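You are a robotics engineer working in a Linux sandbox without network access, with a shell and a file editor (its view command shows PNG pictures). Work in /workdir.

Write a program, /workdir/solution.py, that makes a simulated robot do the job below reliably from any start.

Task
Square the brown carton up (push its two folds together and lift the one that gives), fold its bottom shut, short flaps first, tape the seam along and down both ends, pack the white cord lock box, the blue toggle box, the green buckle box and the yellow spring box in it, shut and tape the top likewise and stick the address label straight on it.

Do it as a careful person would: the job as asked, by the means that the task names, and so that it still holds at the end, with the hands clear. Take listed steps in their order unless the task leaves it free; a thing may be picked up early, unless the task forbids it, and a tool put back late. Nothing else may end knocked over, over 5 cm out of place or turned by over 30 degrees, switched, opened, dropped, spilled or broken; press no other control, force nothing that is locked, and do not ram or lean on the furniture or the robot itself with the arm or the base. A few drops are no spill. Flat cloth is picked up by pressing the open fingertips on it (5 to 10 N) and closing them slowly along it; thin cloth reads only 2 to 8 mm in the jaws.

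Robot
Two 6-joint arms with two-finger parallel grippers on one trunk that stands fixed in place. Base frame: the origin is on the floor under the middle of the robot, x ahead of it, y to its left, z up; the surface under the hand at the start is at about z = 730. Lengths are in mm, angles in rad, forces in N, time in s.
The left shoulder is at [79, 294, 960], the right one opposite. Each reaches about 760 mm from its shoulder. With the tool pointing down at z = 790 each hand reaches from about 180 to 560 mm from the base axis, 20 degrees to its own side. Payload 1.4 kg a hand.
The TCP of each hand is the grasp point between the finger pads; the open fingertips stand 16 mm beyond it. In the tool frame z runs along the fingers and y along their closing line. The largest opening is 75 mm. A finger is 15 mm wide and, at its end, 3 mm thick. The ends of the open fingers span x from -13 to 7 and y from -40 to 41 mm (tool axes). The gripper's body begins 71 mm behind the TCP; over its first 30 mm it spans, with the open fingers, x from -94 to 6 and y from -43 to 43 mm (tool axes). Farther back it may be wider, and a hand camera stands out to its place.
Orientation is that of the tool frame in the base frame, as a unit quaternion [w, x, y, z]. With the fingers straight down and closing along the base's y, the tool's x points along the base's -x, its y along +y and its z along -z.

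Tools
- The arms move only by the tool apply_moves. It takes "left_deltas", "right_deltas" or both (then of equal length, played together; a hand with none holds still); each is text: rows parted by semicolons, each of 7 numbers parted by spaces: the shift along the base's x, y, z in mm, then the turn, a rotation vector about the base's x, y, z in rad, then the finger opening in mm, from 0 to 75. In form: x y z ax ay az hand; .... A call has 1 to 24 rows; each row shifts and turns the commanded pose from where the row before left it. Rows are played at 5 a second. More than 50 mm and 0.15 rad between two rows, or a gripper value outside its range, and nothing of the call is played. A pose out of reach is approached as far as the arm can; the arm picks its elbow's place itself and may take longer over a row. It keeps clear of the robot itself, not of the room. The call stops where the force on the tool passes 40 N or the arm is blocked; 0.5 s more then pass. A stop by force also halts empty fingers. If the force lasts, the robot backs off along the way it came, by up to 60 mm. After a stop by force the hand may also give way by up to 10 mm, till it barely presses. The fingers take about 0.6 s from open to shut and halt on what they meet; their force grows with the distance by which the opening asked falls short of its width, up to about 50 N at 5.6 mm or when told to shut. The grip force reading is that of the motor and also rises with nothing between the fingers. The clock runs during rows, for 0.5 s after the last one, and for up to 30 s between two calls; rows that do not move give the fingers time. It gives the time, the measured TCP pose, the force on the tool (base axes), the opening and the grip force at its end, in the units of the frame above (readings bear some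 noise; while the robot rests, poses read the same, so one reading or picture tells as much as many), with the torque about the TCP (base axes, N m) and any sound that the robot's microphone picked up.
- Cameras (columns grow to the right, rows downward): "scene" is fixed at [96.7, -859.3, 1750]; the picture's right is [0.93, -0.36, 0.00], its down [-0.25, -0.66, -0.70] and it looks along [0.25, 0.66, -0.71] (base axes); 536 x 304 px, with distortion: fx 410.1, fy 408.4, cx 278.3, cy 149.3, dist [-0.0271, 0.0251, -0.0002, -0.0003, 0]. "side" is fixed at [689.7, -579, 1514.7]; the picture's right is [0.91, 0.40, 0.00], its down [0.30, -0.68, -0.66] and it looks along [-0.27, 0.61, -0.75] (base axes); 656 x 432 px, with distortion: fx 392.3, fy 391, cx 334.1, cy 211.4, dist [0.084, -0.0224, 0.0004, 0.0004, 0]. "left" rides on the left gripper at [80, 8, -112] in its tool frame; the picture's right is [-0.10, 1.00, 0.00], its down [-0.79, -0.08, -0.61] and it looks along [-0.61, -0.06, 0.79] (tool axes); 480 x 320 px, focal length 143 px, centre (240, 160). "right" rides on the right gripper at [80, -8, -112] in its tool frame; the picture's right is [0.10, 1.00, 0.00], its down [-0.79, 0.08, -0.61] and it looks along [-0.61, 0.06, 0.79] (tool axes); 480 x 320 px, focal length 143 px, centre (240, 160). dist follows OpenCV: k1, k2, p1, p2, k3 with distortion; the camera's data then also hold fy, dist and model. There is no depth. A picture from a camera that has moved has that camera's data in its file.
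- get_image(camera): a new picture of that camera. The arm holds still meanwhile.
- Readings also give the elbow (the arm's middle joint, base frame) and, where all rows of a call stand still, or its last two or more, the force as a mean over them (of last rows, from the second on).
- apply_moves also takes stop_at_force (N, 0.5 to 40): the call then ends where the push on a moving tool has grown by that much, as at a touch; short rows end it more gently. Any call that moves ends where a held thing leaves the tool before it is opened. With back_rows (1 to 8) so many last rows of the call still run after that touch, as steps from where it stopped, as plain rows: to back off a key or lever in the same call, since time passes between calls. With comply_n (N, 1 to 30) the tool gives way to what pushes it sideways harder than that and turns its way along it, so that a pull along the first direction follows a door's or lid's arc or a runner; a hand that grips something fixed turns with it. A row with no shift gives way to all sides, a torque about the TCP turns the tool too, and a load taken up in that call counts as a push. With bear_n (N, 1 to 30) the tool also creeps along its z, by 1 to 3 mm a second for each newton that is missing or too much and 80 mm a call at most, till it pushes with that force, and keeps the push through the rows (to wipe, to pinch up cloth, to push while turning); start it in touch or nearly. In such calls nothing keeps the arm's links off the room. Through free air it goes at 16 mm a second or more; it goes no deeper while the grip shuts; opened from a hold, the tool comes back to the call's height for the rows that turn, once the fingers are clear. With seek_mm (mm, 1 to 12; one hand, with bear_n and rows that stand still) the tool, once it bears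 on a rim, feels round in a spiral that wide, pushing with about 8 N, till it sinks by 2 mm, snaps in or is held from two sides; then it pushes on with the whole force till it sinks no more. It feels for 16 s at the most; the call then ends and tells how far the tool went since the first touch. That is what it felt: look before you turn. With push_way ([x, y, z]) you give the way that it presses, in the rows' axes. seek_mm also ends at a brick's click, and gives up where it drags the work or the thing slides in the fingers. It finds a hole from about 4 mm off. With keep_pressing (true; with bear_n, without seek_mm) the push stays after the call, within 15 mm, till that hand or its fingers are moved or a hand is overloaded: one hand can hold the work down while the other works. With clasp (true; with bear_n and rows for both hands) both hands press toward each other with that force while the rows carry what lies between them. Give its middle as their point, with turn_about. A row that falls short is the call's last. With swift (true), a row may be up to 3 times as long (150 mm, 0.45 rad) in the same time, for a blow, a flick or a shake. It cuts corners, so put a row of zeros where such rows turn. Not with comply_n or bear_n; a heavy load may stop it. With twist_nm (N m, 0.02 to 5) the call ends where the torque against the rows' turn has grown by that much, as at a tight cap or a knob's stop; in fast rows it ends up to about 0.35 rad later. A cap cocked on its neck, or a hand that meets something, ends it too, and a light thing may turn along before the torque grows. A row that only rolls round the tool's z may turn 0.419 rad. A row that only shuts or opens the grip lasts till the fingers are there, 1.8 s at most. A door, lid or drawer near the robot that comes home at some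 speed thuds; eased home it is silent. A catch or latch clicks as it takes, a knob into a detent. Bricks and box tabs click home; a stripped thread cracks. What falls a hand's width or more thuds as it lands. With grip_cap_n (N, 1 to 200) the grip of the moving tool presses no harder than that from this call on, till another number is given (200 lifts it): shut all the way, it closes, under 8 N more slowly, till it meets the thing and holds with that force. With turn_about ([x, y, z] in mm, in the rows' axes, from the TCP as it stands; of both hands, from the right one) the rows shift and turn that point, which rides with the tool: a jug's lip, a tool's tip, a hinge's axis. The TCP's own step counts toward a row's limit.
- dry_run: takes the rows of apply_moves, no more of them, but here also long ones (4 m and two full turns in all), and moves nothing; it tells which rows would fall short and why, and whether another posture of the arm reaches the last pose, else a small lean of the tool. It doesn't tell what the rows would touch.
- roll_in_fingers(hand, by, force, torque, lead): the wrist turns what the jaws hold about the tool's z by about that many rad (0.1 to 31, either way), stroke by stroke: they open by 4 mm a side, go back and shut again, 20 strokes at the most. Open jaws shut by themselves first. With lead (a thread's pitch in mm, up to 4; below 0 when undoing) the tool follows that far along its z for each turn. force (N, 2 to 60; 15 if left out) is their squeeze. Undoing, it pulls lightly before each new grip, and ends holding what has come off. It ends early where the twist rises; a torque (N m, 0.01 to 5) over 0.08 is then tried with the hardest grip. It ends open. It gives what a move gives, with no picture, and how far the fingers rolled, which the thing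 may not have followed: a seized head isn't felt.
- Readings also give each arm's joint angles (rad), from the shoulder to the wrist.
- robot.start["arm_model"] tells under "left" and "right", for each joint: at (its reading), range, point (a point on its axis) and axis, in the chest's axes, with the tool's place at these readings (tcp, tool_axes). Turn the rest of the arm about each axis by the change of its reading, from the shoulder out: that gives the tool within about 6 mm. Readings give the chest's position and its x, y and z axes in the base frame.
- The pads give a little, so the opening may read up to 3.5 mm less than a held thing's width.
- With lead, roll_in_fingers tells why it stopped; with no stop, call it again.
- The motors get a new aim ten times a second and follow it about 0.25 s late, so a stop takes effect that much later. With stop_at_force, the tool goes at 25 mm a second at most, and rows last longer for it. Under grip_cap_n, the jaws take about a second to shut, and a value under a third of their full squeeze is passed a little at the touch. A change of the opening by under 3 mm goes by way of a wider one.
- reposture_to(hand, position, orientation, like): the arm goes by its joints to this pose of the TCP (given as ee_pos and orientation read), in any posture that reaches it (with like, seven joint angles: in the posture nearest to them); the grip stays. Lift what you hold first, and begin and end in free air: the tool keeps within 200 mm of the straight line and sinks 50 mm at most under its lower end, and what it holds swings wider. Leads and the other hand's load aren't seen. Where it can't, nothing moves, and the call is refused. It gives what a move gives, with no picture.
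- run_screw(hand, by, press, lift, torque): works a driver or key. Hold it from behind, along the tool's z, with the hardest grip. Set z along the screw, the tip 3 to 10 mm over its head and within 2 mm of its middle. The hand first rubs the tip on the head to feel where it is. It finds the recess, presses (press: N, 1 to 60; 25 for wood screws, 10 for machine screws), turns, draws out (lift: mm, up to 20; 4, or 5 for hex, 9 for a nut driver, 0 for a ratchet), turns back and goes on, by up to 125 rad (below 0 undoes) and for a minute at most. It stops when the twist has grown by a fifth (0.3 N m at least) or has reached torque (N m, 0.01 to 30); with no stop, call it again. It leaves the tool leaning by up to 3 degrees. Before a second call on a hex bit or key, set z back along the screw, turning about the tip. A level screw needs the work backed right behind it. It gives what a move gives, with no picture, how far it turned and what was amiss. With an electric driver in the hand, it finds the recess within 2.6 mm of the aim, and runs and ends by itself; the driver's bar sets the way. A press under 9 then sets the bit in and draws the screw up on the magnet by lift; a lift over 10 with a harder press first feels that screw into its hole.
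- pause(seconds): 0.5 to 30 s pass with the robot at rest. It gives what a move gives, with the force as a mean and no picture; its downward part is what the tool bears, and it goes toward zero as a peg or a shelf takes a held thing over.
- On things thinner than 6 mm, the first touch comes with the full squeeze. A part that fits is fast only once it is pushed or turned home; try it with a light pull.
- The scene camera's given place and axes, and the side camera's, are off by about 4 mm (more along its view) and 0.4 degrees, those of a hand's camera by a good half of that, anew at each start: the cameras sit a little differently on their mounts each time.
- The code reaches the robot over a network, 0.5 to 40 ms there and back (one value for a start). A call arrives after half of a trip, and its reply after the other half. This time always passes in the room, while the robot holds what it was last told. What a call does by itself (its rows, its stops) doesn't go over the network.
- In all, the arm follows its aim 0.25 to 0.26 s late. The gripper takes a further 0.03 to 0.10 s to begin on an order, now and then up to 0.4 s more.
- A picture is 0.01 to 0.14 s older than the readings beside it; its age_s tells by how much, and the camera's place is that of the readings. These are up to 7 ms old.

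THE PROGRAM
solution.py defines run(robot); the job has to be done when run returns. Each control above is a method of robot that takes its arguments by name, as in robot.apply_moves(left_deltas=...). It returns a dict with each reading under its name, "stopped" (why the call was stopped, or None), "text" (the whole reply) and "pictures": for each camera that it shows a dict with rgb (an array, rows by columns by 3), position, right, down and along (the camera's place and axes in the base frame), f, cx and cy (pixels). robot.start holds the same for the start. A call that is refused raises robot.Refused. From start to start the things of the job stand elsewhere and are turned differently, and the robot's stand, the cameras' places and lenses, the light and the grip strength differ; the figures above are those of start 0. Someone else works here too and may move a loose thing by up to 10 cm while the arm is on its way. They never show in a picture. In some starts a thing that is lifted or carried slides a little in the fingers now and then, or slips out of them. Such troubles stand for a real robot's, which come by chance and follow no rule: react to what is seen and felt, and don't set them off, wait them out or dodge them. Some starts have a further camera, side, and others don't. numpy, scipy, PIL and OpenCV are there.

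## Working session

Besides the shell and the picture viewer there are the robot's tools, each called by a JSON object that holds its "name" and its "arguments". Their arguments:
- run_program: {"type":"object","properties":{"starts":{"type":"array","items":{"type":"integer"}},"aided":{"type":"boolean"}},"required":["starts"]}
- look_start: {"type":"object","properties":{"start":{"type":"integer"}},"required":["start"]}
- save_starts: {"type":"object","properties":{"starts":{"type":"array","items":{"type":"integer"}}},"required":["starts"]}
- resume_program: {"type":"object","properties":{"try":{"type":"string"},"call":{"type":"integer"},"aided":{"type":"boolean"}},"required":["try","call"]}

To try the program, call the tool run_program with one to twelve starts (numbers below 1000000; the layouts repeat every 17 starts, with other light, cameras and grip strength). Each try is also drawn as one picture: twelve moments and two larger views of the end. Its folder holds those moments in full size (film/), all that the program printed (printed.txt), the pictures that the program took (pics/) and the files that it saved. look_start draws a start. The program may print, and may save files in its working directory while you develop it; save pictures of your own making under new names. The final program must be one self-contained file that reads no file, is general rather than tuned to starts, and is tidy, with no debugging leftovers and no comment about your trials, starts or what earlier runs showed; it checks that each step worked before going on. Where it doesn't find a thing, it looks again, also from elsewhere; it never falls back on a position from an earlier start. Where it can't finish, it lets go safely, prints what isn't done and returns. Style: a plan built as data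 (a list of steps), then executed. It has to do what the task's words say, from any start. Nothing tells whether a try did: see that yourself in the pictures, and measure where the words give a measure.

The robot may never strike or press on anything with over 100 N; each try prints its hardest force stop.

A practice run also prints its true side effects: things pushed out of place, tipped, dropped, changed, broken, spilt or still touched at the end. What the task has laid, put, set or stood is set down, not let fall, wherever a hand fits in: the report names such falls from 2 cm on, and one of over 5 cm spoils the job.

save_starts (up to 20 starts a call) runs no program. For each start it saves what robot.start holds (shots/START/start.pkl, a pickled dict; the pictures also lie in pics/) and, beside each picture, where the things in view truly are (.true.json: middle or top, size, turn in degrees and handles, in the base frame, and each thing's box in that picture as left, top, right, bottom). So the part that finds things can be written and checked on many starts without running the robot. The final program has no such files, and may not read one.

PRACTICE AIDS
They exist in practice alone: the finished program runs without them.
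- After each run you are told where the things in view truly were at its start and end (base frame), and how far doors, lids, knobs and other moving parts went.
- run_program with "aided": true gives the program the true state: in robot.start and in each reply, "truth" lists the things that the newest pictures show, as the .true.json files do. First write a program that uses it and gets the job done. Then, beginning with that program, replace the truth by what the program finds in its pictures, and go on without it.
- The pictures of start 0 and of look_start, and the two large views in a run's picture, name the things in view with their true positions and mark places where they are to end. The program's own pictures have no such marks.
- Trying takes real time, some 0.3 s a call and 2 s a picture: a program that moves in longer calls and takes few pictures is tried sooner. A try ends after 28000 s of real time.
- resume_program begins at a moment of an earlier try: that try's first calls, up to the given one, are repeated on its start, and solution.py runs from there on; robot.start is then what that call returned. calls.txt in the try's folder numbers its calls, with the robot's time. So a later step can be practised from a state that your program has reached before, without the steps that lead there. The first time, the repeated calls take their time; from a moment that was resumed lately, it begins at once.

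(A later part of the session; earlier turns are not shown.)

```bash
cd /workdir; cat src/d_motion.py src/e_vision.py
```

```text
# ---------------------------------------------------------------------------
# Moving the arms
# ---------------------------------------------------------------------------

FAST, STEADY, SLOW = 38, 16, 8              # mm a row
ROOM = 22                                   # clearance on the way
LEVERS = vec(400, 400, 350, 260, 220, 160)  # mm a radian, to weigh the joints


class Mover:
    """The robot together with what it knows of the things around it."""

    def __init__(self, robot):
        self.robot, self.things = robot, {}
        self.arms = {hand: Arm(hand) for hand in HANDS}
        self.ignored = ()                   # things that planning takes as cleared away
        self.unknown = []                   # cuboids in which things may stand that are not yet found
        self.random = np.random.default_rng(0)
        self.note(robot.start)
        for hand in HANDS:
            self.restart(hand)

    def note(self, reply):
        self.reply = {key: value for key, value in reply.items() if key != "pictures"}
        for hand, arm in self.arms.items():
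            arm.reading = np.delete(np.array(reply[hand + "_joint angles"], float), 2)

    def opening(self, hand):
        return float(self.reply[hand + "_finger_gap"])

    def read_pose(self, hand):
        pose = shift(*self.reply[hand + "_ee_pos"])
        pose[:3, :3] = Rotation.from_quat(np.roll(self.reply[hand + "_orientation"], -1)).as_matrix()
        return pose

    def restart(self, hand):
        """Go on from where the arm has come to rest."""
        arm = self.arms[hand]
        arm.command, arm.sure, arm.lead = self.read_pose(hand), False, np.zeros(6)
        arm.aim = Aim(None, arm.aim.gap)
        arm.aim = Aim(arm.pose(), arm.aim.gap)

    def anchor(self, hand):
        """Make the robot's commanded pose equal to the one kept here."""
        arm = self.arms[hand]
        quaternion = np.roll(Rotation.from_matrix(arm.command[:3, :3]).as_quat(), 1)
        try:
            self.note(self.robot.reposture_to(hand=hand, position=origin(arm.command).tolist(),
                                              orientation=quaternion.tolist(),
                                              like=list(self.reply[hand + "_joint angles"])))
            arm.sure = not self.reply["stopped"]
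        except self.robot.Refused:
            arm.sure = False

    def wait(self, seconds):
        self.note(self.robot.pause(seconds=seconds))

    def send(self, commands):
        """Play lists of (commanded pose, opening), one list for each hand that moves."""
        rows = {hand: [] for hand in commands}
        for step in zip(*commands.values()):
            changes = {}
            for hand, (pose, gap) in zip(commands, step):
                before, self.arms[hand].command = self.arms[hand].command, pose
                changes[hand] = np.r_[origin(pose) - origin(before),
                                      rotation_vector(pose @ inv(before)), gap]
            parts = int(max(max(norm(c[:3]) / 49, norm(c[3:6]) / 0.148) for c in changes.values())) + 1
            for hand, c in changes.items():
                rows[hand] += [" ".join(f"{v:.6f}" for v in (*c[:6] / parts, c[6]))] * parts
        for first in range(0, max(map(len, rows.values())), 24):
            self.note(self.robot.apply_moves(
                **{hand + "_deltas": "; ".join(rows[hand][first:first + 24]) for hand in rows}))
            if self.reply["stopped"] or "out of reach" in self.reply["text"]:
                for hand in rows:
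                    self.restart(hand)
                raise Trouble(f"the arm stopped ({self.reply['stopped'] or 'out of reach'})")

    def move(self, paths, speed=STEADY, dwell=0):
        """Move the hands in step along straight lines through their lists of aims."""
        commands = {hand: [] for hand in paths}
        for k in range(max(map(len, paths.values()))):
            goals = {hand: self.bearable(hand, aims[min(k, len(aims) - 1)]) for hand, aims in paths.items()}
            rows = max(self.rows_needed(hand, goal, speed) for hand, goal in goals.items())
            for hand, goal in goals.items():
                arm = self.arms[hand]
                start, before = arm.aim, arm.settings(arm.aim)[0]
                at = goal.at if goal.force.any() else start.at
                for share in np.arange(1, rows + 1) / rows:
                    force = start.force + share * (goal.force - start.force)
                    reading, told = arm.settings(Aim(blend(start.pose, goal.pose, share), 0, force, at))
                    arm.lead = np.clip(arm.lead + 2 * (reading - before), -DRAG, DRAG)
                    before = reading
                    commands[hand].append((arm.told(told + arm.lead), goal.gap))
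                arm.aim = goal
        self.send({hand: rows + rows[-1:] * dwell for hand, rows in commands.items()})

    def bearable(self, hand, aim):
        """The aim, with no harder a push than the empty hand can give."""
        arm, way = self.arms[hand], unit(aim.force)
        most = np.inf if arm.held else arm.hardest(aim.pose, way, aim.at)
        return aim._replace(force=way * min(norm(aim.force), most))

    def rows_needed(self, hand, goal, speed):
        start = self.arms[hand].aim
        distance, angle = apart(start.pose, goal.pose)
        return int(max(distance / speed, angle / (2 + speed / 7), norm(goal.force - start.force) / 2.5)) + 1

    def lag(self, hand):
        """From the working point of a hand to where it is meant to be."""
        arm = self.arms[hand]
        return point_of(arm.aim.pose, *arm.aim.at) - point_of(arm.pose(), *arm.aim.at)

    def settle(self, hand, tolerance=1.0):
        """Trim away what friction has left of the way to the aim. Only in free air."""
        arm = self.arms[hand]
        wanted, told = arm.settings(arm.aim)
        for _ in range(3):
            if norm(self.lag(hand)) < tolerance:
                return
            miss = wanted - arm.reading
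            back = (miss * arm.lead < 0) & (abs(miss) * LEVERS > tolerance / 2)
            arm.lead = np.where(back, 0.7 * DRAG * np.sign(miss), arm.lead + miss)
            self.send({hand: [(arm.told(told + arm.lead), arm.aim.gap)] * 2})

    def steer(self, hand, aims, trim=np.zeros(3)):
        """Move a hand that bears on a surface, and keep it on its course. Gives the last trim."""
        for aim in aims:
            self.move({hand: [aim._replace(pose=moved(aim.pose, trim))]}, 6, dwell=1)
            miss, normal = self.lag(hand) - trim, unit(aim.force)
            if norm(miss) > 25:
                raise Trouble(f"the {hand} hand has left its course")
            trim = trim + 0.7 * (miss - normal * (miss @ normal))
            self.peek("steer")
        return trim

    def grip(self, hand, gap):
        self.move({hand: [self.arms[hand].aim._replace(gap=gap)]}, dwell=4)

    def nudge(self, offsets, speed=STEADY):
        """Shift the hands, leaving off any push."""
        self.move({hand: [Aim(moved(self.arms[hand].aim.pose, offset), self.arms[hand].aim.gap)]
                   for hand, offset in offsets.items()}, speed)

    # -- Keeping clear -------------------------------------------------------

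    def obstacles(self, skip=()):
        return ROBOT_BODY + self.unknown + [b for name, thing in self.things.items()
                                            if name not in skip + self.ignored for b in thing.blocks()]

    def standing_balls(self, hand):
        arm = self.arms[hand]
        return arm.balls(arm.angles(), self.opening(hand), arm.held)

    def route(self, hand, start, goal, gap):
        """Joint angles from start to goal that keep clear of everything (a lazy road map)."""
        arm, blocks, other = self.arms[hand], self.obstacles(), self.standing_balls(OTHER[hand])

        def room(q):
            balls = arm.balls(q, gap, arm.held)
            to_other = norm(balls[..., None, :3] - other[:, :3], axis=-1) - other[:, 3]
            return balls[..., :3], np.minimum(block_distance(balls[..., :3], blocks),
                                              to_other.min(-1)) - balls[..., 3]

        ends = [room(start), room(goal)]

        def free(q):
            centres, clearance = room(q)
            need = ROOM
            for end_centres, end_clearance in ends:
                need = np.minimum(need, end_clearance - 2 + 0.12 * norm(centres - end_centres, axis=-1))
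            return (clearance >= need).all(-1) & (abs(arm.solve(arm.tool(q))[0] - q) < 0.01).all(-1)

        def line(a, b):
            return np.linspace(a, b, int(norm((b - a) * LEVERS) / 15) + 2)

        if free(line(start, goal)).all():
            return [start, goal]
        for count in (120, 400):
            nodes = self.stepping_stones(hand, start, goal, count)
            nodes = np.vstack([start, goal, nodes[free(nodes)]])
            cost = norm((nodes[:, None] - nodes) * LEVERS, axis=-1)
            cost = cost * (1 + cost / 1000) + 30
            proven = set()
            for _ in range(2 * count):
                before = csgraph.dijkstra(cost, indices=1, return_predecessors=True)[1]
                if before[0] < 0:
                    break
                path = [0]
                while path[-1] != 1:
                    path.append(before[path[-1]])
                for a, b in zip(path, path[1:]):
                    if (a, b) in proven or free(line(nodes[a], nodes[b])).all():
                        proven.add((a, b))
                    else:
                        cost[a, b] = cost[b, a] = 0
                if proven.issuperset(zip(path, path[1:])):
                    return list(nodes[path])
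        raise NoWay(f"no free way for the {hand} arm")

    def stepping_stones(self, hand, start, goal, count):
        """Postures near the two ends and above the way between them."""
        arm = self.arms[hand]
        share = np.clip(self.random.uniform(-0.5, 1.5, (count, 1)), 0, 1)
        size = self.random.uniform(0.1, 1, (count, 1))
        q = start + share * (goal - start) + 0.35 * size ** 2 * self.random.normal(size=(count, 6))
        poses = arm.tool(q) @ shift(z=-self.random.uniform(0, 80, count) * size[:, 0])
        offsets = size * (self.random.normal(size=(count, 3)) * 90 * size + 200 * Z)
        q, spare = arm.solve(moved(poses, offsets))
        return np.clip(q, JOINT_LOW + 0.1, JOINT_HIGH - 0.1)[(spare > -0.6) & (q[:, 2] > 0.7)]

    def travel(self, hand, pose, gap=None):
        """Bring a hand to a pose in free air, round whatever is in the way."""
        arm = self.arms[hand]
        gap = arm.aim.gap if gap is None else gap
        goal, spare = arm.solve(pose)
        if spare < 0:
            raise NoWay(f"the {hand} arm does not reach")
        narrow = min(gap, arm.aim.gap)
        corners = self.route(hand, arm.solve(arm.aim.pose)[0], goal, self.opening(hand) if arm.held else narrow)
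        stride = 22 if arm.held else 34
        path = [corners[0]] * 2 * (narrow < arm.aim.gap)
        for a, b in zip(corners, corners[1:]):
            path += list(np.linspace(a, b, int(norm((b - a) * LEVERS) / stride) + 2)[1:])
        self.move({hand: [Aim(p, narrow) for p in arm.tool(np.array(path))] + [Aim(pose, gap)]}, 50,
                  dwell=2 * (narrow < gap))
        if not arm.sure:
            self.anchor(hand)

    def merit(self, hand, poses, gap, near=(), skip=(), held=None, beside=None, margin=0):
        """How well tool poses (candidates, moments) can be taken up, in mm of room to spare.

        near: for each moment, the things that the fingertips work on; the rest of the hand
        only has to miss those, by the margin. beside: balls of the other arm. Above 0 a candidate will do.
        """
        arm = self.arms[hand]
        q, spare = arm.solve(poses)
        score = np.minimum(120 * (spare.min(-1) - 0.04), 30)
        fit = (score > 0) & (abs(np.diff(q, axis=1)) < 2).all((1, 2))
        score[~fit] -= 100
        if not fit.any():
            return score
        balls = arm.balls(q[fit], gap, held)[..., 1:, :]
        room = (block_distance(balls[..., :3], self.obstacles(skip)) - balls[..., 3]).min((1, 2)) - 4
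        if beside is not None:
            room = np.minimum(room, ball_distance(balls, beside).min(-1) - 2)
        body = balls[..., :BODY_BALLS - 1, :]
        for k, things in enumerate(near):
            blocks = [b for thing in things for b in thing.blocks()]
            gaps = block_distance(body[:, k, :, :3], blocks) - body[:, k, :, 3]
            room = np.minimum(room, np.interp(gaps.min(-1) - margin, (-12, -2, 6), (-80, 19, 30)))
        score[fit] = np.minimum(score[fit], room)
        return score


# ---------------------------------------------------------------------------
# Finding things in pictures
# ---------------------------------------------------------------------------

CELL, MAP_CORNER, MAP_SIZE = 6, vec(-400, -1020), (310, 340)    # the map that is searched
COLOUR_WEIGHTS = vec(1, 1, 0.2)

# Edge points of a patch that were found in a picture: their numbers, the planes through the
# camera on which they must lie, the size of a pixel there, and how many should have shown.
Match = collections.namedtuple("Match", "index planes pixel expected")

# A fitted thing, its edge points that were found and missed, and the doubt (mm) on its place.
Sighting = collections.namedtuple("Sighting", "thing found missed doubt")


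def sample(image, pixels, how=cv2.INTER_NEAREST):
    """Values of an image at an array (m, n, 2) of pixels."""
    return cv2.remap(image, pixels.astype(np.float32), None, how, borderMode=cv2.BORDER_REPLICATE)


class Camera:
    """A fixed camera, or one that rides on an arm."""

    def __init__(self, given, arm=None):
        self.given = self.mount = given     # its pose as the robot gives it and as it truly is
        self.arm = arm
        self.balance = vec(0, -0.03, 4.8)   # the colour cast and the table's brightness


class View:
    """A picture with its pixels sorted by colour, and the robot's bulk that hides things in it."""

    def __init__(self, picture, camera, balls):
        self.lens, self.camera = picture, camera
        self.angles = camera.arm and camera.arm.angles() - camera.arm.offset
        self.rgb = cv2.GaussianBlur(np.ascontiguousarray(picture["rgb"], np.uint8), (0, 0), 0.7)
        self.size = vec(*self.rgb.shape[1::-1])
        self.focal, self.centre = vec(picture["f"], picture.get("fy", picture["f"])), vec(picture["cx"], picture["cy"])
        self.place()
        self.screen = self.robot_depth(balls)
        self.colours = self.sort_colours()

    def place(self):
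        """Where the picture was taken from, by the present calibration."""
        arm = self.camera.arm
        self.pose = arm.tool(self.angles + arm.offset) @ self.camera.mount if arm else self.camera.mount
        return self.pose

    def robot_depth(self, balls):
        """How far one sees before the robot is in the way, for every fourth pixel."""
        row, column = np.mgrid[:self.size[1]:4, :self.size[0]:4]
        flat = (np.c_[column.ravel(), row.ravel()] - self.centre) / self.focal
        rays, eye = unit(np.c_[flat, np.ones(len(flat))]) @ self.pose[:3, :3].T, origin(self.pose)
        depth = free_length(eye, rays, ROBOT_BODY)
        for centre, radius in zip(balls[:, :3] - eye, balls[:, 3]):
            along, radius = rays @ centre, radius + 1 + norm(centre) / 100
            if norm(centre) > 2 * radius:
                hit = along > np.sqrt(centre @ centre - radius ** 2)
                depth[hit] = np.minimum(depth[hit], along[hit] - radius)
        return cv2.erode(depth.reshape(row.shape).astype(np.float32), np.ones((3, 3)))

    def cast(self, tint):
        """The colour of the light all over the picture. The table serves as the grey card."""
        pixels, seen = self.locate(np.transpose(combinations(range(150, 850, 15), range(-600, 600, 15), (TABLE,))))
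        if seen.sum() < 100:
            return self.camera.balance
        casts = sample(tint, pixels[None, seen])[0] - vec(*PALETTE["table"][:2], 0)
        blueness = (casts - self.camera.balance) @ vec(-1, 1, 0)
        table = blueness > np.clip(np.percentile(blueness, 90) - 0.17, -0.24, -0.08)
        if table.sum() < 100:
            return self.camera.balance
        self.camera.balance = usual = np.median(casts[table], 0)
        nodes = (np.transpose(combinations(range(8), range(12)))[:, ::-1] + 0.5) / (12, 8) * self.size
        weights = np.exp(-(norm(nodes[:, None] - pixels[seen][table], axis=-1) / 70) ** 2)
        local = weights @ (casts[table] - usual) / (weights.sum(1, keepdims=True) + 3) * vec(1, 1, 0.5)
        return usual + cv2.resize(local.reshape(8, 12, 3), tint.shape[1::-1])

    def sort_colours(self):
        """The nearest colour of the palette for each pixel."""
        red, green, blue = np.moveaxis(np.log(self.rgb + np.float32(4)), -1, 0)
        tint = np.stack([red - green, blue - green, green], -1)
        known = np.array(list(PALETTE.values())) * COLOUR_WEIGHTS
        likeness = ((tint - self.cast(tint)) * COLOUR_WEIGHTS).reshape(-1, 3) @ known.T - (known ** 2).sum(1) / 2
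        return likeness.argmax(1).astype(np.uint8).reshape(green.shape)

    def project(self, points):
        local = (points - origin(self.pose)) @ self.pose[:3, :3]
        flat = np.clip(local[..., :2] / np.maximum(local[..., 2:], 1e-3), -5, 5)
        if "dist" in self.lens:
            squared = np.minimum((flat ** 2).sum(-1, keepdims=True), 1.2)
            flat = flat * (1 + squared * (self.lens["dist"][0] + squared * self.lens["dist"][1]))
        return flat * self.focal + self.centre

    def locate(self, points, screens=()):
        """The pixels of some points, and which of them can be seen."""
        pixels, eye = self.project(points), origin(self.pose)
        seen = ((pixels > 3) & (pixels < self.size - 4)).all(1)
        column, row = (pixels[seen].T / 4).round().astype(int)
        distance = norm(points[seen] - eye, axis=1)
        seen[seen] = (self.screen[row, column] > distance + 10) \
            & (free_length(eye, unit(points[seen] - eye), screens) > distance - 3)
        return pixels, seen

    def shows(self, colours, pixels):
        return np.isin(list(PALETTE), colours)[sample(self.colours, pixels)]

    def match(self, colours, blocks, screens, reach):
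        """Look across the outline of some cuboids for where their colours end."""
        pairs, eye = edge_points(blocks), origin(self.pose)
        index = np.flatnonzero(self.locate(pairs[:, 0], screens)[1])
        points, tangents = pairs[index, 0], pairs[index, 1] - pairs[index, 0]
        across = unit(np.cross(points - eye, tangents))

        def clear(offset):
            return np.isinf(free_length(eye, unit(points + offset * across - eye), blocks))

        across = across * np.where(clear(0.2) & clear(5), 1, -1)[:, None]
        rim = clear(0.2) & clear(5) & ~clear(-7)
        index, points, tangents, across = index[rim], points[rim], tangents[rim], across[rim]
        if not len(index):
            return Match(index, points, points[:, 0], 0)
        here = self.project(points)
        along, out = unit(self.project(points + tangents) - here), self.project(points + across) - here
        pixel = 1 / np.maximum(abs(along[:, 0] * out[:, 1] - along[:, 1] * out[:, 0]), 0.02)
        steps = np.arange(-reach - 3, reach + 4)
        pixels = self.project(points[:, None] + (pixel[:, None] * steps)[..., None] * across[:, None])
        inside, rgb = self.shows(colours, pixels) * 1.0, sample(self.rgb, pixels, cv2.INTER_LINEAR) * 1.0
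        rgb -= 0.7 * rgb.mean(-1, keepdims=True)
        change, overall = rgb[:, 2:] - rgb[:, :-2], unit(rgb[:, 6:] - rgb[:, :-6])
        slopes = [(change[:, k:k - 4] * overall).sum(-1) for k in (1, 2, 3)]
        ending = (inside[:, :-6] + inside[:, 1:-5]) * (2 - inside[:, 5:-1] - inside[:, 6:]) / 4
        score = ending * slopes[1] / (1 + (steps[3:-3] / reach) ** 2)
        rows, best = np.arange(len(index)), score.argmax(1)
        before, peak, after = (slope[rows, best] for slope in slopes)
        offset = best - reach + np.clip((after - before) / np.maximum(4 * peak - 2 * before - 2 * after, 1), -1, 1)
        planes = unit(np.cross(points + (offset * pixel)[:, None] * across - eye, tangents))
        planes *= np.sign((planes * across).sum(1))[:, None]
        found = score[rows, best] > 2
        return Match(index[found], planes[found] @ self.pose[:3, :3], pixel[found], len(index))


def fit(views, build, spread, screens=(), reaches=(12, 7, 4, 3), start=(), slack=1.2):
    """Adjust some values till the things built from them fit their outlines in the pictures.

    spread tells how far each value may be from 0; reaches, how many pixels are searched in each round;
    slack, how far (mm) an outline may be off for other reasons than the picture's grain.
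    """
    free = np.flatnonzero(spread)
    scale, values = np.diag(spread)[free], np.pad(start, (0, len(spread) - len(start)))[free] / spread[free]

    def outlines(values):
        things = build(values @ scale)
        return things, [(k, *patch) for k, thing in enumerate(things) for patch in thing.looks()]

    def misses(values):
        edges = [edge_points(blocks)[:, 0] for _, _, blocks in outlines(values)[1]]
        gaps = []
        for view, row in zip(views, matches):
            points = carry(inv(view.place()), np.vstack([e[m.index] for e, m in zip(edges, row)]))
            gaps.append((points * np.vstack([m.planes for m in row])).sum(1))
        return np.concatenate(gaps) / noise

    for reach in reaches:
        things, patches = outlines(values)
        for view in views:
            view.place()
        others = [[b for j, _, blocks in patches if j != k for b in blocks[::3]] for k in range(len(things))]
        matches = [[view.match(colours, blocks, [*screens, *others[k]], reach) for k, colours, blocks in patches]
                   for view in views]
        listed = [(patch[0], m) for row in matches for patch, m in zip(patches, row)]
        noise = np.hypot(np.concatenate([m.pixel for _, m in listed]) * max(reach / 4, 0.7), slack)
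        worth = np.concatenate([np.full(len(m.index), 1 / (1 + len(m.index) / 30)) for _, m in listed])
        miss = misses(values)
        slopes = np.stack([(misses(values + step) - miss) / 0.01 for step in 0.01 * np.eye(len(free))], 1)
        change = np.zeros(len(free))
        for _ in range(5):
            weighted = slopes.T * worth / (1 + (miss + slopes @ change) ** 2)
            knowledge = weighted @ slopes + np.eye(len(free))
            change = -np.linalg.solve(knowledge, weighted @ miss + values)
        values = values + change
    things, close = build(values @ scale), abs(misses(values)) < 2
    owner = np.concatenate([np.full(len(m.index), k) for k, m in listed])
    doubt = norm((np.sqrt(np.diag(inv(knowledge))) @ scale)[:6] * vec(1, 1, 1, 60, 60, 60))
    found = [int(close[owner == k].sum()) for k in range(len(things))]
    return [Sighting(thing, found[k], sum(m.expected for j, m in listed if j == k) - found[k], doubt)
            for k, thing in enumerate(things)]


class Chart:
    """Maps of level planes that tell where the pictures agree on a colour."""

    def __init__(self, views):
        self.views, self.planes = views, {}
        self.cells = MAP_CORNER + CELL * np.transpose(combinations(*map(range, MAP_SIZE)))

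    def agreement(self, colours, z):
        if z not in self.planes:
            votes = np.zeros((len(PALETTE), len(self.cells)), np.int8)
            for view in self.views:
                pixels, seen = view.locate(np.c_[self.cells, np.full(len(self.cells), z)])
                column, row = pixels[seen].T.round().astype(int)
                votes[view.colours[row, column], np.flatnonzero(seen)] += 1
            self.planes[z] = votes
        votes = self.planes[z]
        total = votes.sum(0, np.float32)
        return (2 * votes[np.isin(list(PALETTE), colours)].sum(0, np.float32) - total) / (total + 0.5)

    def search(self, thing, turns, allowed, count=3):
        """The likeliest places of a thing, turned by one of some angles, in the allowed cells."""
        middle, agreement = origin(thing.pose) * vec(1, 1, 0), functools.lru_cache(None)(self.agreement)
        cells = np.transpose(np.unravel_index(np.flatnonzero(allowed), MAP_SIZE))
        scores = np.zeros((len(turns), len(cells)), np.float32)
        for colours, points in thing.marks():
            offsets = (carry(turn("z", np.array(turns)), points - middle)[..., :2] / CELL).round().astype(int)
            for k, height in enumerate(points[:, 2] - TABLE):
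                plane = agreement(colours, TABLE + round(height / 19) * 19)
                scores += plane.take(cells @ (MAP_SIZE[1], 1) + (offsets[:, k] @ (MAP_SIZE[1], 1))[:, None],
                                     mode="wrap") / len(points)
        places = MAP_CORNER + CELL * cells
        for _ in range(count):
            k, cell = np.unravel_index(scores.argmax(), scores.shape)
            yield thing.at(spot(*places[cell], 0, turns[k]) @ moved(thing.pose, -middle))
            scores[np.ix_(abs(wrap(np.subtract(turns, turns[k]))) < 25, norm(places - places[cell], axis=1) < 40)] = -9
```

```bash
cd /workdir; cat src/f_holds.py
```

```text
# ---------------------------------------------------------------------------
# Choosing hand poses. Nothing moves here, so work places can be tried out in thought.
# ---------------------------------------------------------------------------

Choice = collections.namedtuple("Choice", "merit poses hand gap")

AT_TIP = shift(3, 0, -TIP)                  # puts the middle of the fingertips at a frame's origin
OWN_END = {"left": 0, "right": 2}           # the short side of the carton that a hand works at
SHORT_FOLD = (-20, 0, 30, 60, 95, 125, 145, 160)
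ON_STACK = 95                               # a short flap lies on the boxes
LONG_FOLD = (-14, 0, 15, 30, 45, 60, 75, 90)
NEAR, FAR = LONG_SIDES
AMPLE = 18                                  # merit that needs no bettering
LAG = 0.25
OVERHANG = 5                                # of a corner beyond the table's edge
GUN_GRIP = shift(-54, -17, -4) @ pointing(0, 0)
HALF_TURN = turn("z", 180)
TAPING_GRIP = GUN_GRIP @ HALF_TURN
HOVER = shift(z=-60)                        # from a grip back to where the hand waits
BOX_GAP, GUN_GAP, LABEL_GAP = 60, 60, 40    # openings beside these things

# Angle of the short walls and push between the folds, as the flat carton opens.
OPENING = ((0, 7), (6, 10), (6, 16), (6, 22), (7, 28), (17, 20), (30, 11), (45, 7), (60, 5), (74, 4))
STOP_GAP = 7                                # the left fingers stand this far from their fold
OVERBEND = (100, 115, 128, 140)

# Along the seam and layer of each box. They are stacked under the right short flap, which
# can then be held down on them, and leave the left one room to be creased right in.
SLOTS = ((-50, 0), (15, 0), (-58, 1), (2, 1))
LABEL_ASIDE = 32                            # from the seam to the label's middle
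LABEL_THIRD = 38

# The roller's way: along the seam, above the top, and how far the gun's head swings back.
REACH = END + ROLLER_RADIUS
STROKE = {"over": (-REACH - 25, 25, -3), "before": (-REACH - 20, -52, -3),
          "start": (-REACH, -52, -3), "rise": (-REACH, -8, 0),
          "on": (-HALF_LENGTH + 8, ROLLER_RADIUS, 0), "tacked": (-35, ROLLER_RADIUS, 0),
          "off": (HALF_LENGTH - 12, ROLLER_RADIUS, -10), "cut": (REACH + 1, -6, -24)}


def touching(poses, normal):
    """Poses whose fingertips' middle is on a surface, moved so that they just touch it."""
    corners = (TIP_CORNERS - TIP_CORNERS.mean(0)) @ np.swapaxes(poses[..., :3, :3], -1, -2)
    return moved(poses, -(corners * normal[..., None, :]).sum(-1).min(-1)[..., None] * normal)


def first_touch(poses, plate, height):
    """The point of the shut fingers that lies deepest in a plate, which faces x and ends at some z."""
    points = carry(inv(plate) @ poses, SHUT_FINGERS)
    deepest = np.where(points[..., 2] < height, points[..., 0], np.inf).argmin(-1)
    return np.take_along_axis(points, deepest[..., None, None], -2)[..., 0, :]


def gun_on(carton, along, above, swing):
    """Pose of the gun with its roller at a place of the stroke."""
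    return (carton.pose @ shift(along, 0, TOP + above) @ turn("y", 90 + swing) @ turn("x", -90)
            @ shift(*-ROLLER))


def tumble_between(carton, goal):
    """The quarter turn about its length, if any, that takes a carton to a goal."""
    return wrap(90 * round(azimuth(carton.pose[2, 1:3]) / 90 - azimuth(goal.pose[2, 1:3]) / 90))


def carton_way(carton, goal):
    """The carton at moments of its way to a goal."""
    tumble = tumble_between(carton, goal)
    level = goal.pose @ turn("x", -tumble)
    way = [carton.at(blend(carton.pose, level, share) @ turn("x", share * tumble))
           for share in np.linspace(0, 1, 5)]
    return [carton] + [rested(moment, 16 if tumble else 5) for moment in way] + [rested(goal)]


def clasped_walls(hand, way):
    """The wall that faces a hand, at each moment of the carton's way."""
    side = max(range(4), key=lambda side: -SIGN[hand] * way[len(way) // 2].wall(side)[1, 0])
    return np.array([moment.wall(side) for moment in way])


def sliding_way(thing, goal):
    return [thing.at(blend(thing.pose, goal.pose, share)) for share in np.linspace(0, 1, 4)]


def bed_of(carton):
    """Frame on the table under the left fold of the lying carton, x along it."""
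    return spot(*point_of(carton.wall(3), y=HALF_LENGTH)[:2], TABLE, yaw_of(carton.pose))


def right_fold(angle):
    """The fold that gives, in the frame of bed_of."""
    radius = 2 * HALF_WIDTH + 5 * sin(angle)
    return shift(-2 * HALF_LENGTH - CARD * sin(angle) - radius * cos(angle), 0, radius * sin(angle) + CARD)


def box_grips(offsets, leans, tilts):
    """Tool poses in a box's frame, across its width, and how awkward each is."""
    end, offset, lean, tilt = combinations((0, 180), offsets, leans, tilts)
    grips = (turn("z", end) @ shift(offset, 0, 3) @ turn("x", tilt) @ pointing(180, lean)
             @ shift(z=abs(lean) / 5) @ AT_TIP)
    return grips, abs(lean) / 6 + abs(tilt)


def gun_grips():
    """Tool poses in the gun's frame, across its handle, and how awkward each is."""
    end, lean = combinations((0, 180), (-10, 0, 10, 20))
    return GUN_GRIP @ turn("y", -lean) @ turn("z", end), abs(lean) / 3


class Planner(Mover):
    def choose(self, hand, poses, gap, cost=0, **conditions):
        merit = self.merit(hand, poses, gap, **conditions)
        best = np.argmax(merit - cost - 50 * (merit <= 0))
        return Choice(merit[best], poses[best], hand, gap)

    def on_carton(self, hand, poses, gap, cost, states, **conditions):
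        """The best of poses that touch the carton, which is in given states meanwhile."""
        return self.choose(hand, poses, gap, cost, near=[[state] for state in states],
                           skip=("carton",), **conditions)

    def pick_poses(self, hand, name, grips, gap, cost=0, places=None):
        """A hand over and at a thing, with the same grip at each of some places."""
        places = places or [self.things[name]]
        poses = [place.pose @ grips @ back for place in places for back in (HOVER, np.eye(4))]
        return self.choose(hand, np.stack(poses, 1), gap, cost, skip=(name, "table"),
                           near=[[self.things["table"]]] * len(poses), margin=6)

    def drag_poses(self, hand, name, way, along, height):
        """A fingertip that bears on a thing all along its way over the table."""
        direction, lean = combinations(range(-90, 91, 15), (10, 25, 40, 50))
        tips = np.array([[*point_of(moment.pose, along)[:2], TABLE + height] for moment in way])
        tips = np.vstack([tips[0] + 40 * Z, tips, tips[-1] + 40 * Z])
        poses = touching(shift(*tips.T) @ pointing(direction, lean)[:, None] @ AT_TIP, Z)
        return self.choose(hand, poses, 0, lean / 5, skip=(name, "table"),
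                           near=[[moment, self.things["table"]] for moment in way[:1] + way])

    def at_folds(self, hand, carton, angles, tools, gap, above=0):
        """The best forward lean for tool poses given in the frame of bed_of."""
        forward, carton = np.arange(0, 31, 10.0), carton.at(carton.pose @ shift(STOP_GAP))
        poses = np.stack([bed_of(carton) @ shift(*origin(place)) @ turn("x", -forward) @ tool
                          for place, tool in tools], 1)
        lowest = carry(poses, TIP_CORNERS)[..., 2].min(-1)
        poses = moved(poses, np.maximum(TABLE + above - lowest, 0)[..., None] * Z)
        return self.choose(hand, poses, gap, forward / 1.5, skip=("carton", "table"),
                           near=[[carton.opened(max(angle, 2)), self.things["table"]] for angle in angles])

    def stop_poses(self, carton, angles):
        """The left fingers over and on the table beside the left fold, as the walls rise."""
        stations = [(45, angles[0])] + [(0, angle) for angle in angles]
        tools = [(shift(2.5, 0, z), pointing(0, -max(31, angle - 52), 90) @ AT_TIP) for z, angle in stations]
        return self.at_folds("left", carton, [angle for _, angle in stations], tools, 0)

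    def lift_poses(self, carton):
        """The shut right fingers over, before and against the right fold, as it rises.

        They lean over the carton: it opens only if they bear on the upper edge of the fold.
        """
        angles = [angle for angle, _ in OPENING]
        tools = [(right_fold(angle), pointing(0, -10 - angle / 18, 90)
                  @ shift(0, -3, np.interp(angle, (0, 10, 60), (0, 5, 20))) @ AT_TIP) for angle in angles]
        before = [(moved(tools[0][0], (-22, 0, z)), tools[0][1]) for z in (45, 0)]
        return self.at_folds("right", carton, [0, 0] + angles, before + tools, 0, above=1)

    def hook_poses(self, carton, angles):
        """The open right fingers over, before and astride the right fold."""
        def hook(depth):
            return pointing(0, 22, 90) @ shift(0, OPEN / 2, depth) @ AT_TIP

        tools = ([(moved(right_fold(angles[0]), (-30, 0, z)), hook(20)) for z in (45, 0)]
                 + [(right_fold(angle), hook(22)) for angle in angles]
                 + [(right_fold(angle), hook(28)) for angle in OVERBEND])
        return self.at_folds("right", carton, [angles[0]] * 2 + [*angles, *OVERBEND], tools, OPEN)

    def squaring_poses(self, carton):
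        yield self.lift_poses(carton)
        yield self.stop_poses(carton, (0, OVERBEND[0]))
        yield self.hook_poses(carton, (22, 60))

    def packing_poses(self, carton, number, box=None):
        """The left hand over and at a box, if one is given, and on its way down into the carton."""
        along, layer = SLOTS[number]
        grips, cost = box_grips((14, 26), (0, 8, 16), (0,))
        k, tilt, pitch, across = combinations(range(len(grips)), (0, 6, 12), (10, 25), (0, 10))
        grips, cost = grips[k.astype(int)], cost[k.astype(int)] + tilt / 4 + across / 10
        height = -SHORT_HINGE + CARD / 2 + (2 * layer + 1) * BOX_HALF[2]
        drop = np.maximum(4 + BOX_HALF[1] * sin(tilt), 0 if layer else 11)
        slot = carton.pose @ shift(along, across, height + drop) @ turn("z", 90)
        rise = LONG_HINGE + FLAP + 45 - height
        poses = [moved(slot, share * rise * Z) @ turn("x", tilt) @ turn("y", share ** 2 * pitch) @ grips
                 for share in (1, 0.7, 0.35, 0)]
        poses = [pose @ inv(grips) @ turn("z", 180 * (grips[:, 0, 0] < 0)) @ grips for pose in poses]
        near = [[carton]] * len(poses)
        if box:
            poses = [box.pose @ grips @ HOVER, box.pose @ grips] + poses
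            near = [[self.things["table"], carton]] * 2 + near
        return self.choose("left", np.stack(poses, 1), BOX_GAP + 4, cost, near=near, margin=3,
                           skip=("carton", "table", *BOXES[:number + 1]))

    def label_poses(self, carton):
        """One hand at the feeder and on the carton with the label; the other pressing it on."""
        label, options = self.things["label"], []
        veer, lean, roll, facing, side = combinations((-30, -15, 0, 15, 30), (62, 68), (90, -90),
                                                      (0, 180), (1, -1))
        grips = shift(-LABEL_THIRD - 1) @ pointing(veer, lean, roll) @ AT_TIP
        goals = carton.pose @ shift(0, side * LABEL_ASIDE, TOP + 3) @ turn("z", facing)
        poses = [label.pose @ shift(x, 0, z) @ grips for x, z in ((-50, 10), (0, 0), (-25, 55))] \
            + [goals @ shift(x, 0, z) @ grips for x, z in ((15, 75), (0, 0), (-55, 12))]
        for hand in HANDS:
            hold = self.choose(hand, np.stack(poses, 1), 12, abs(veer) / 2 + (68 - lean) / 2 - side - roll / 90,
                               near=[[self.things["feeder"]]] * 3 + [[carton]] * 3,
                               skip=("carton", "label", "feeder"))
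            goal = inv(carton.pose) @ hold.poses[4] @ inv(hold.poses[1]) @ label.pose
            options.append((hold, self.press_poses(OTHER[hand], carton, [point_of(goal, 5)[:2]],
                                                   beside=self.sweep(hand, hold.poses[4], 12))))
        return max(options, key=lambda option: min(choice.merit for choice in option))

    def clasp_poses(self, hand, way):
        """Shut fingers against a wall: before, all along the carton's way, and after.

        The carton can swivel on the fingertips, so they need to follow only a share of its
        turn. Of a tumble they leave the last part to the table, as the carton is set down.
        """
        tumble, walls = tumble_between(way[0], way[-1]), clasped_walls(hand, way) @ shift(CARD / 2)
        phase, slant, side, behind = combinations(range(0, 360, 10 if tumble else 20), (20, 29, 38, 50), (-1, 1),
                                                  (0,) if tumble else (0, 0.35, 0.7))
        shares = np.r_[0, np.linspace(0, 1, len(way) - 2), 1]
        swivel = -behind[:, None] * wrap(yaw_of(walls) - yaw_of(walls[len(way) // 2]))
        grips = turn("y", -90) @ turn("z", phase) @ turn("x", side * slant) @ AT_TIP
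        poses = touching(walls @ turn("x", SIGN[hand] * LAG * tumble * shares) @ turn("z", swivel) @ grips[:, None],
                         walls[:, :3, 0])
        before, after = (moved(poses[:, [k]], 22 * walls[k, :3, 0]) for k in (0, -1))
        return self.on_carton(hand, np.concatenate([before, poses, after], 1), 0,
                              abs(slant - 38) / 4 + 6 * behind, way[:1] + way + way[-1:])

    def straddle_poses(self, carton, **conditions):
        """Open left fingers above and on the two long flaps, ahead of the gun."""
        lean, swing, roll, along = combinations(range(10, 61, 10), (-25, -12, 0, 12, 25), (0, 180), (45, 70))
        poses = touching(carton.pose @ shift(along, 0, TOP) @ pointing(180 + swing, lean, roll) @ AT_TIP, Z)
        return self.on_carton("left", np.stack([moved(poses, 70 * Z), poses], 1), OPEN,
                              abs(swing) / 3 + abs(lean - 35) / 10,
                              [carton.shut()] * 2, **conditions)

    def stroke_poses(self, carton, gun):
        """The right hand's poses along the stroke, for a gun held as given."""
        poses = np.array([gun_on(carton, *place) for place in STROKE.values()]) @ inv(gun.pose)
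        shut = carton.shut()
        return self.on_carton("right", poses[None], 22, 0, [shut] * len(poses), held=gun)

    def sweep(self, hand, poses, gap, held=None):
        """All the balls of an arm at some poses."""
        arm = self.arms[hand]
        return arm.balls(arm.solve(poses)[0], gap, held).reshape(-1, 4)

    def taping_poses(self, carton, gun=make_gun().at(inv(TAPING_GRIP))):
        """The stroke, and the hold on both flaps while it starts."""
        stroke = self.stroke_poses(carton, gun)
        yield stroke
        yield self.straddle_poses(carton, beside=self.sweep("right", stroke.poses[[2, 5]], 22, gun) + vec(0, 0, 0, 20))

    def push_poses(self, hand, carton, side):
        """Fingers that push a long flap shut from outside.

        Best they lean over its edge: then they bear down from the start and do not tip the carton.
        """
        direction, lean, roll = combinations(range(0, 360, 20), (15, 25, 35, 45, 55), range(0, 360, 30))
        flaps = np.array([carton.flap(side, angle) @ shift(CARD / 2) for angle in LONG_FOLD])
        tips = touching(shift(*point_of(flaps, z=54).T) @ pointing(direction, lean, roll)[:, None] @ AT_TIP,
                        flaps[:, :3, 0])
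        touch = first_touch(tips, flaps, FLAP)
        poses = moved(tips, -touch[..., :1] * flaps[:, :3, 0] - touch[:, 1:2, 1:2] / 2 * flaps[0, :3, 1])
        cost = self.awkwardness(hand, carton, direction) + abs(touch[:, 1, 0] + 12) / 2
        return self.on_carton(hand, poses, 0, cost,
                              [carton.folded({side: max(angle, 0)}) for angle in LONG_FOLD])

    def backing_poses(self, hand, carton, side, **conditions):
        """A fingertip before and against a long wall, just under its crease."""
        direction, lean, roll = combinations(range(0, 360, 20), (15, 25, 35, 45, 55), range(0, 360, 30))
        wall = carton.wall(side) @ shift(CARD / 2, 0, LONG_HINGE - 14)
        tips = shift(*origin(wall)) @ pointing(direction, lean, roll) @ AT_TIP
        offsets = vec(20, 0)[:, None] * X - first_touch(tips, wall, 14)[:, None] * vec(1, 1, 0)
        poses = moved(tips[:, None], offsets @ wall[:3, :3].T)
        return self.on_carton(hand, poses, 0, self.awkwardness(hand, carton, direction),
                              [carton.folding(4 - side)] * 2, **conditions)

    def awkwardness(self, hand, carton, direction):
        """A cost for a hand that does not come from its own end of the carton."""
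        return abs(wrap(direction + 180 - yaw_of(carton.wall(OWN_END[hand])))) / 15

    def short_flap_poses(self, hand, carton, most=180):
        """A fingertip that folds a short flap in, with the palm between the long flaps."""
        side, angles = OWN_END[hand], np.minimum(SHORT_FOLD, most)
        first, aside, roll = combinations((25, 35, 45), (-12, -6, 0, 6, 12), (90, -90))
        poses = []
        for angle in angles:
            lean = first * np.interp(angle, (0, 95, 150), (1, 0.55, 0.04))
            tool = carton.wall(side) @ turn("x", aside) @ pointing(180, lean, roll)
            across = carton.wall(side)[:3, 1]
            centring = np.clip(-(tool[:, :3, :3] @ vec(-40, 0, -85)) @ across, -42, 42)
            tool[:, :3, 3] = point_of(carton.flap(side, angle), 4, 0, 55) + centring[:, None] * across
            poses.append(tool @ AT_TIP)
        states = [carton.folded({side: max(angle, 0) if angle < 130 else np.nan}) for angle in angles]
        return self.on_carton(hand, np.stack(poses, 1), 0, abs(aside) / 3 + (45 - first) / 5, states)

    def press_poses(self, hand, carton, places, height=TOP, **conditions):
        """A fingertip above and on the top, at one of some places (along, across)."""
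        direction, lean, roll, k = combinations(range(0, 360, 30), (10, 25, 40, 52), range(0, 360, 45),
                                                range(len(places)))
        along, across = np.array(places, float)[k.astype(int)].T
        poses = touching(carton.pose @ shift(along, across, height) @ pointing(direction, lean, roll) @ AT_TIP, Z)
        cost = k + np.maximum(20 - self.arms[hand].hardest(poses, -Z), 0)
        return self.on_carton(hand, np.stack([moved(poses, 50 * Z), poses], 1), 0, cost,
                              [carton] * 2, **conditions)

    def long_flap_poses(self, carton, side, packed=False):
        """The hand that pushes a long flap shut, its poses, and those of the other hand.

        The other hand backs the opposite wall or, on the boxes, holds the short flap down.
        """
        options = []
        for hand in ("left",) if packed else ("right", "left")[::int(sin(90 * side))]:
            push = self.push_poses(hand, carton, side)
            beside = self.sweep(hand, push.poses[[1, -1]], 0)
            if packed:
                hold = self.press_poses("right", carton.folded({2: ON_STACK}).folding(side),
                                        [(-62, -across * sin(90 * side)) for across in (26, 38)],
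                                        SHORT_HINGE - 8, beside=beside)
            else:
                hold = self.backing_poses(OTHER[hand], carton, 4 - side, beside=beside)
            options.append((hand, push, hold))
            if min(push.merit, hold.merit) > AMPLE:
                break
        return max(options, key=lambda option: min(option[1].merit, option[2].merit))

    def folding_poses(self, carton, packed):
        """All that shutting the upper flaps takes."""
        yield self.short_flap_poses("left", carton)
        yield self.short_flap_poses("right", carton, ON_STACK if packed else 180)
        yield from self.long_flap_poses(carton.folded({0: 90, 2: 90}), FAR, packed)[1:]
        yield from self.long_flap_poses(carton.folded({0: 90, 2: 90, FAR: 53}), NEAR)[1:]

    def filling_poses(self, carton):
        """All that packing the carton and shutting it on the boxes takes."""
        for number in range(len(BOXES) - 1):
            yield self.packing_poses(carton, number)
        yield from self.folding_poses(carton, True)

    def turning_poses(self, carton, motion):
        """A clasp that gives the carton a turn in its own frame."""
        for hand in HANDS:
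            yield self.clasp_poses(hand, carton_way(carton, carton.at(carton.pose @ motion)))

    def footing(self, thing, skip, room=0):
        """What a thing on the table has to spare (mm) from the edge and, beyond some room, from the others."""
        points = thing.points()
        (table, half), = self.things["table"].blocks()
        feet = carry(inv(table), points[points[:, 2] < points[:, 2].min() + 8])
        inside = (half[:2] - abs(feet[:, :2])).min()
        return min(inside + OVERHANG, block_distance(points, self.obstacles(skip + ("table",))).min() - 8 - room)

    def best_place(self, places, needs, least=0):
        """The first of some places where all needs are amply met, or else the best."""
        best, most = None, least
        for count, place in enumerate(itertools.islice(places, 60 if least else 500)):
            merit = np.inf
            for choice in needs(place):
                merit = min(merit, choice.merit)
                if merit <= most:
                    break
            if merit > most:
                best, most = place, merit
            if best and most > AMPLE * (1 - count / 70):
                break
        return best

    def free_places(self, name, thing, ideal, yaws, spread=(180, 270), room=0):
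        """A thing at free places of the table, those near an ideal (x, y, yaw) first."""
        level = inv(spot(*origin(thing.pose)[:2], 0, yaw_of(thing.pose))) @ rested(thing).pose
        x, y, yaw = combinations(range(-spread[0], spread[0] + 1, 30), range(-spread[1], spread[1] + 1, 45), yaws)
        for k in np.argsort(norm(np.c_[x, 0.6 * y, 3 * (yaw - ideal[2])], axis=1)):
            place = thing.at(spot(ideal[0] + x[k], ideal[1] + y[k], 0, yaw[k]) @ level)
            if self.footing(place, (name,), room) > 0:
                yield place
```

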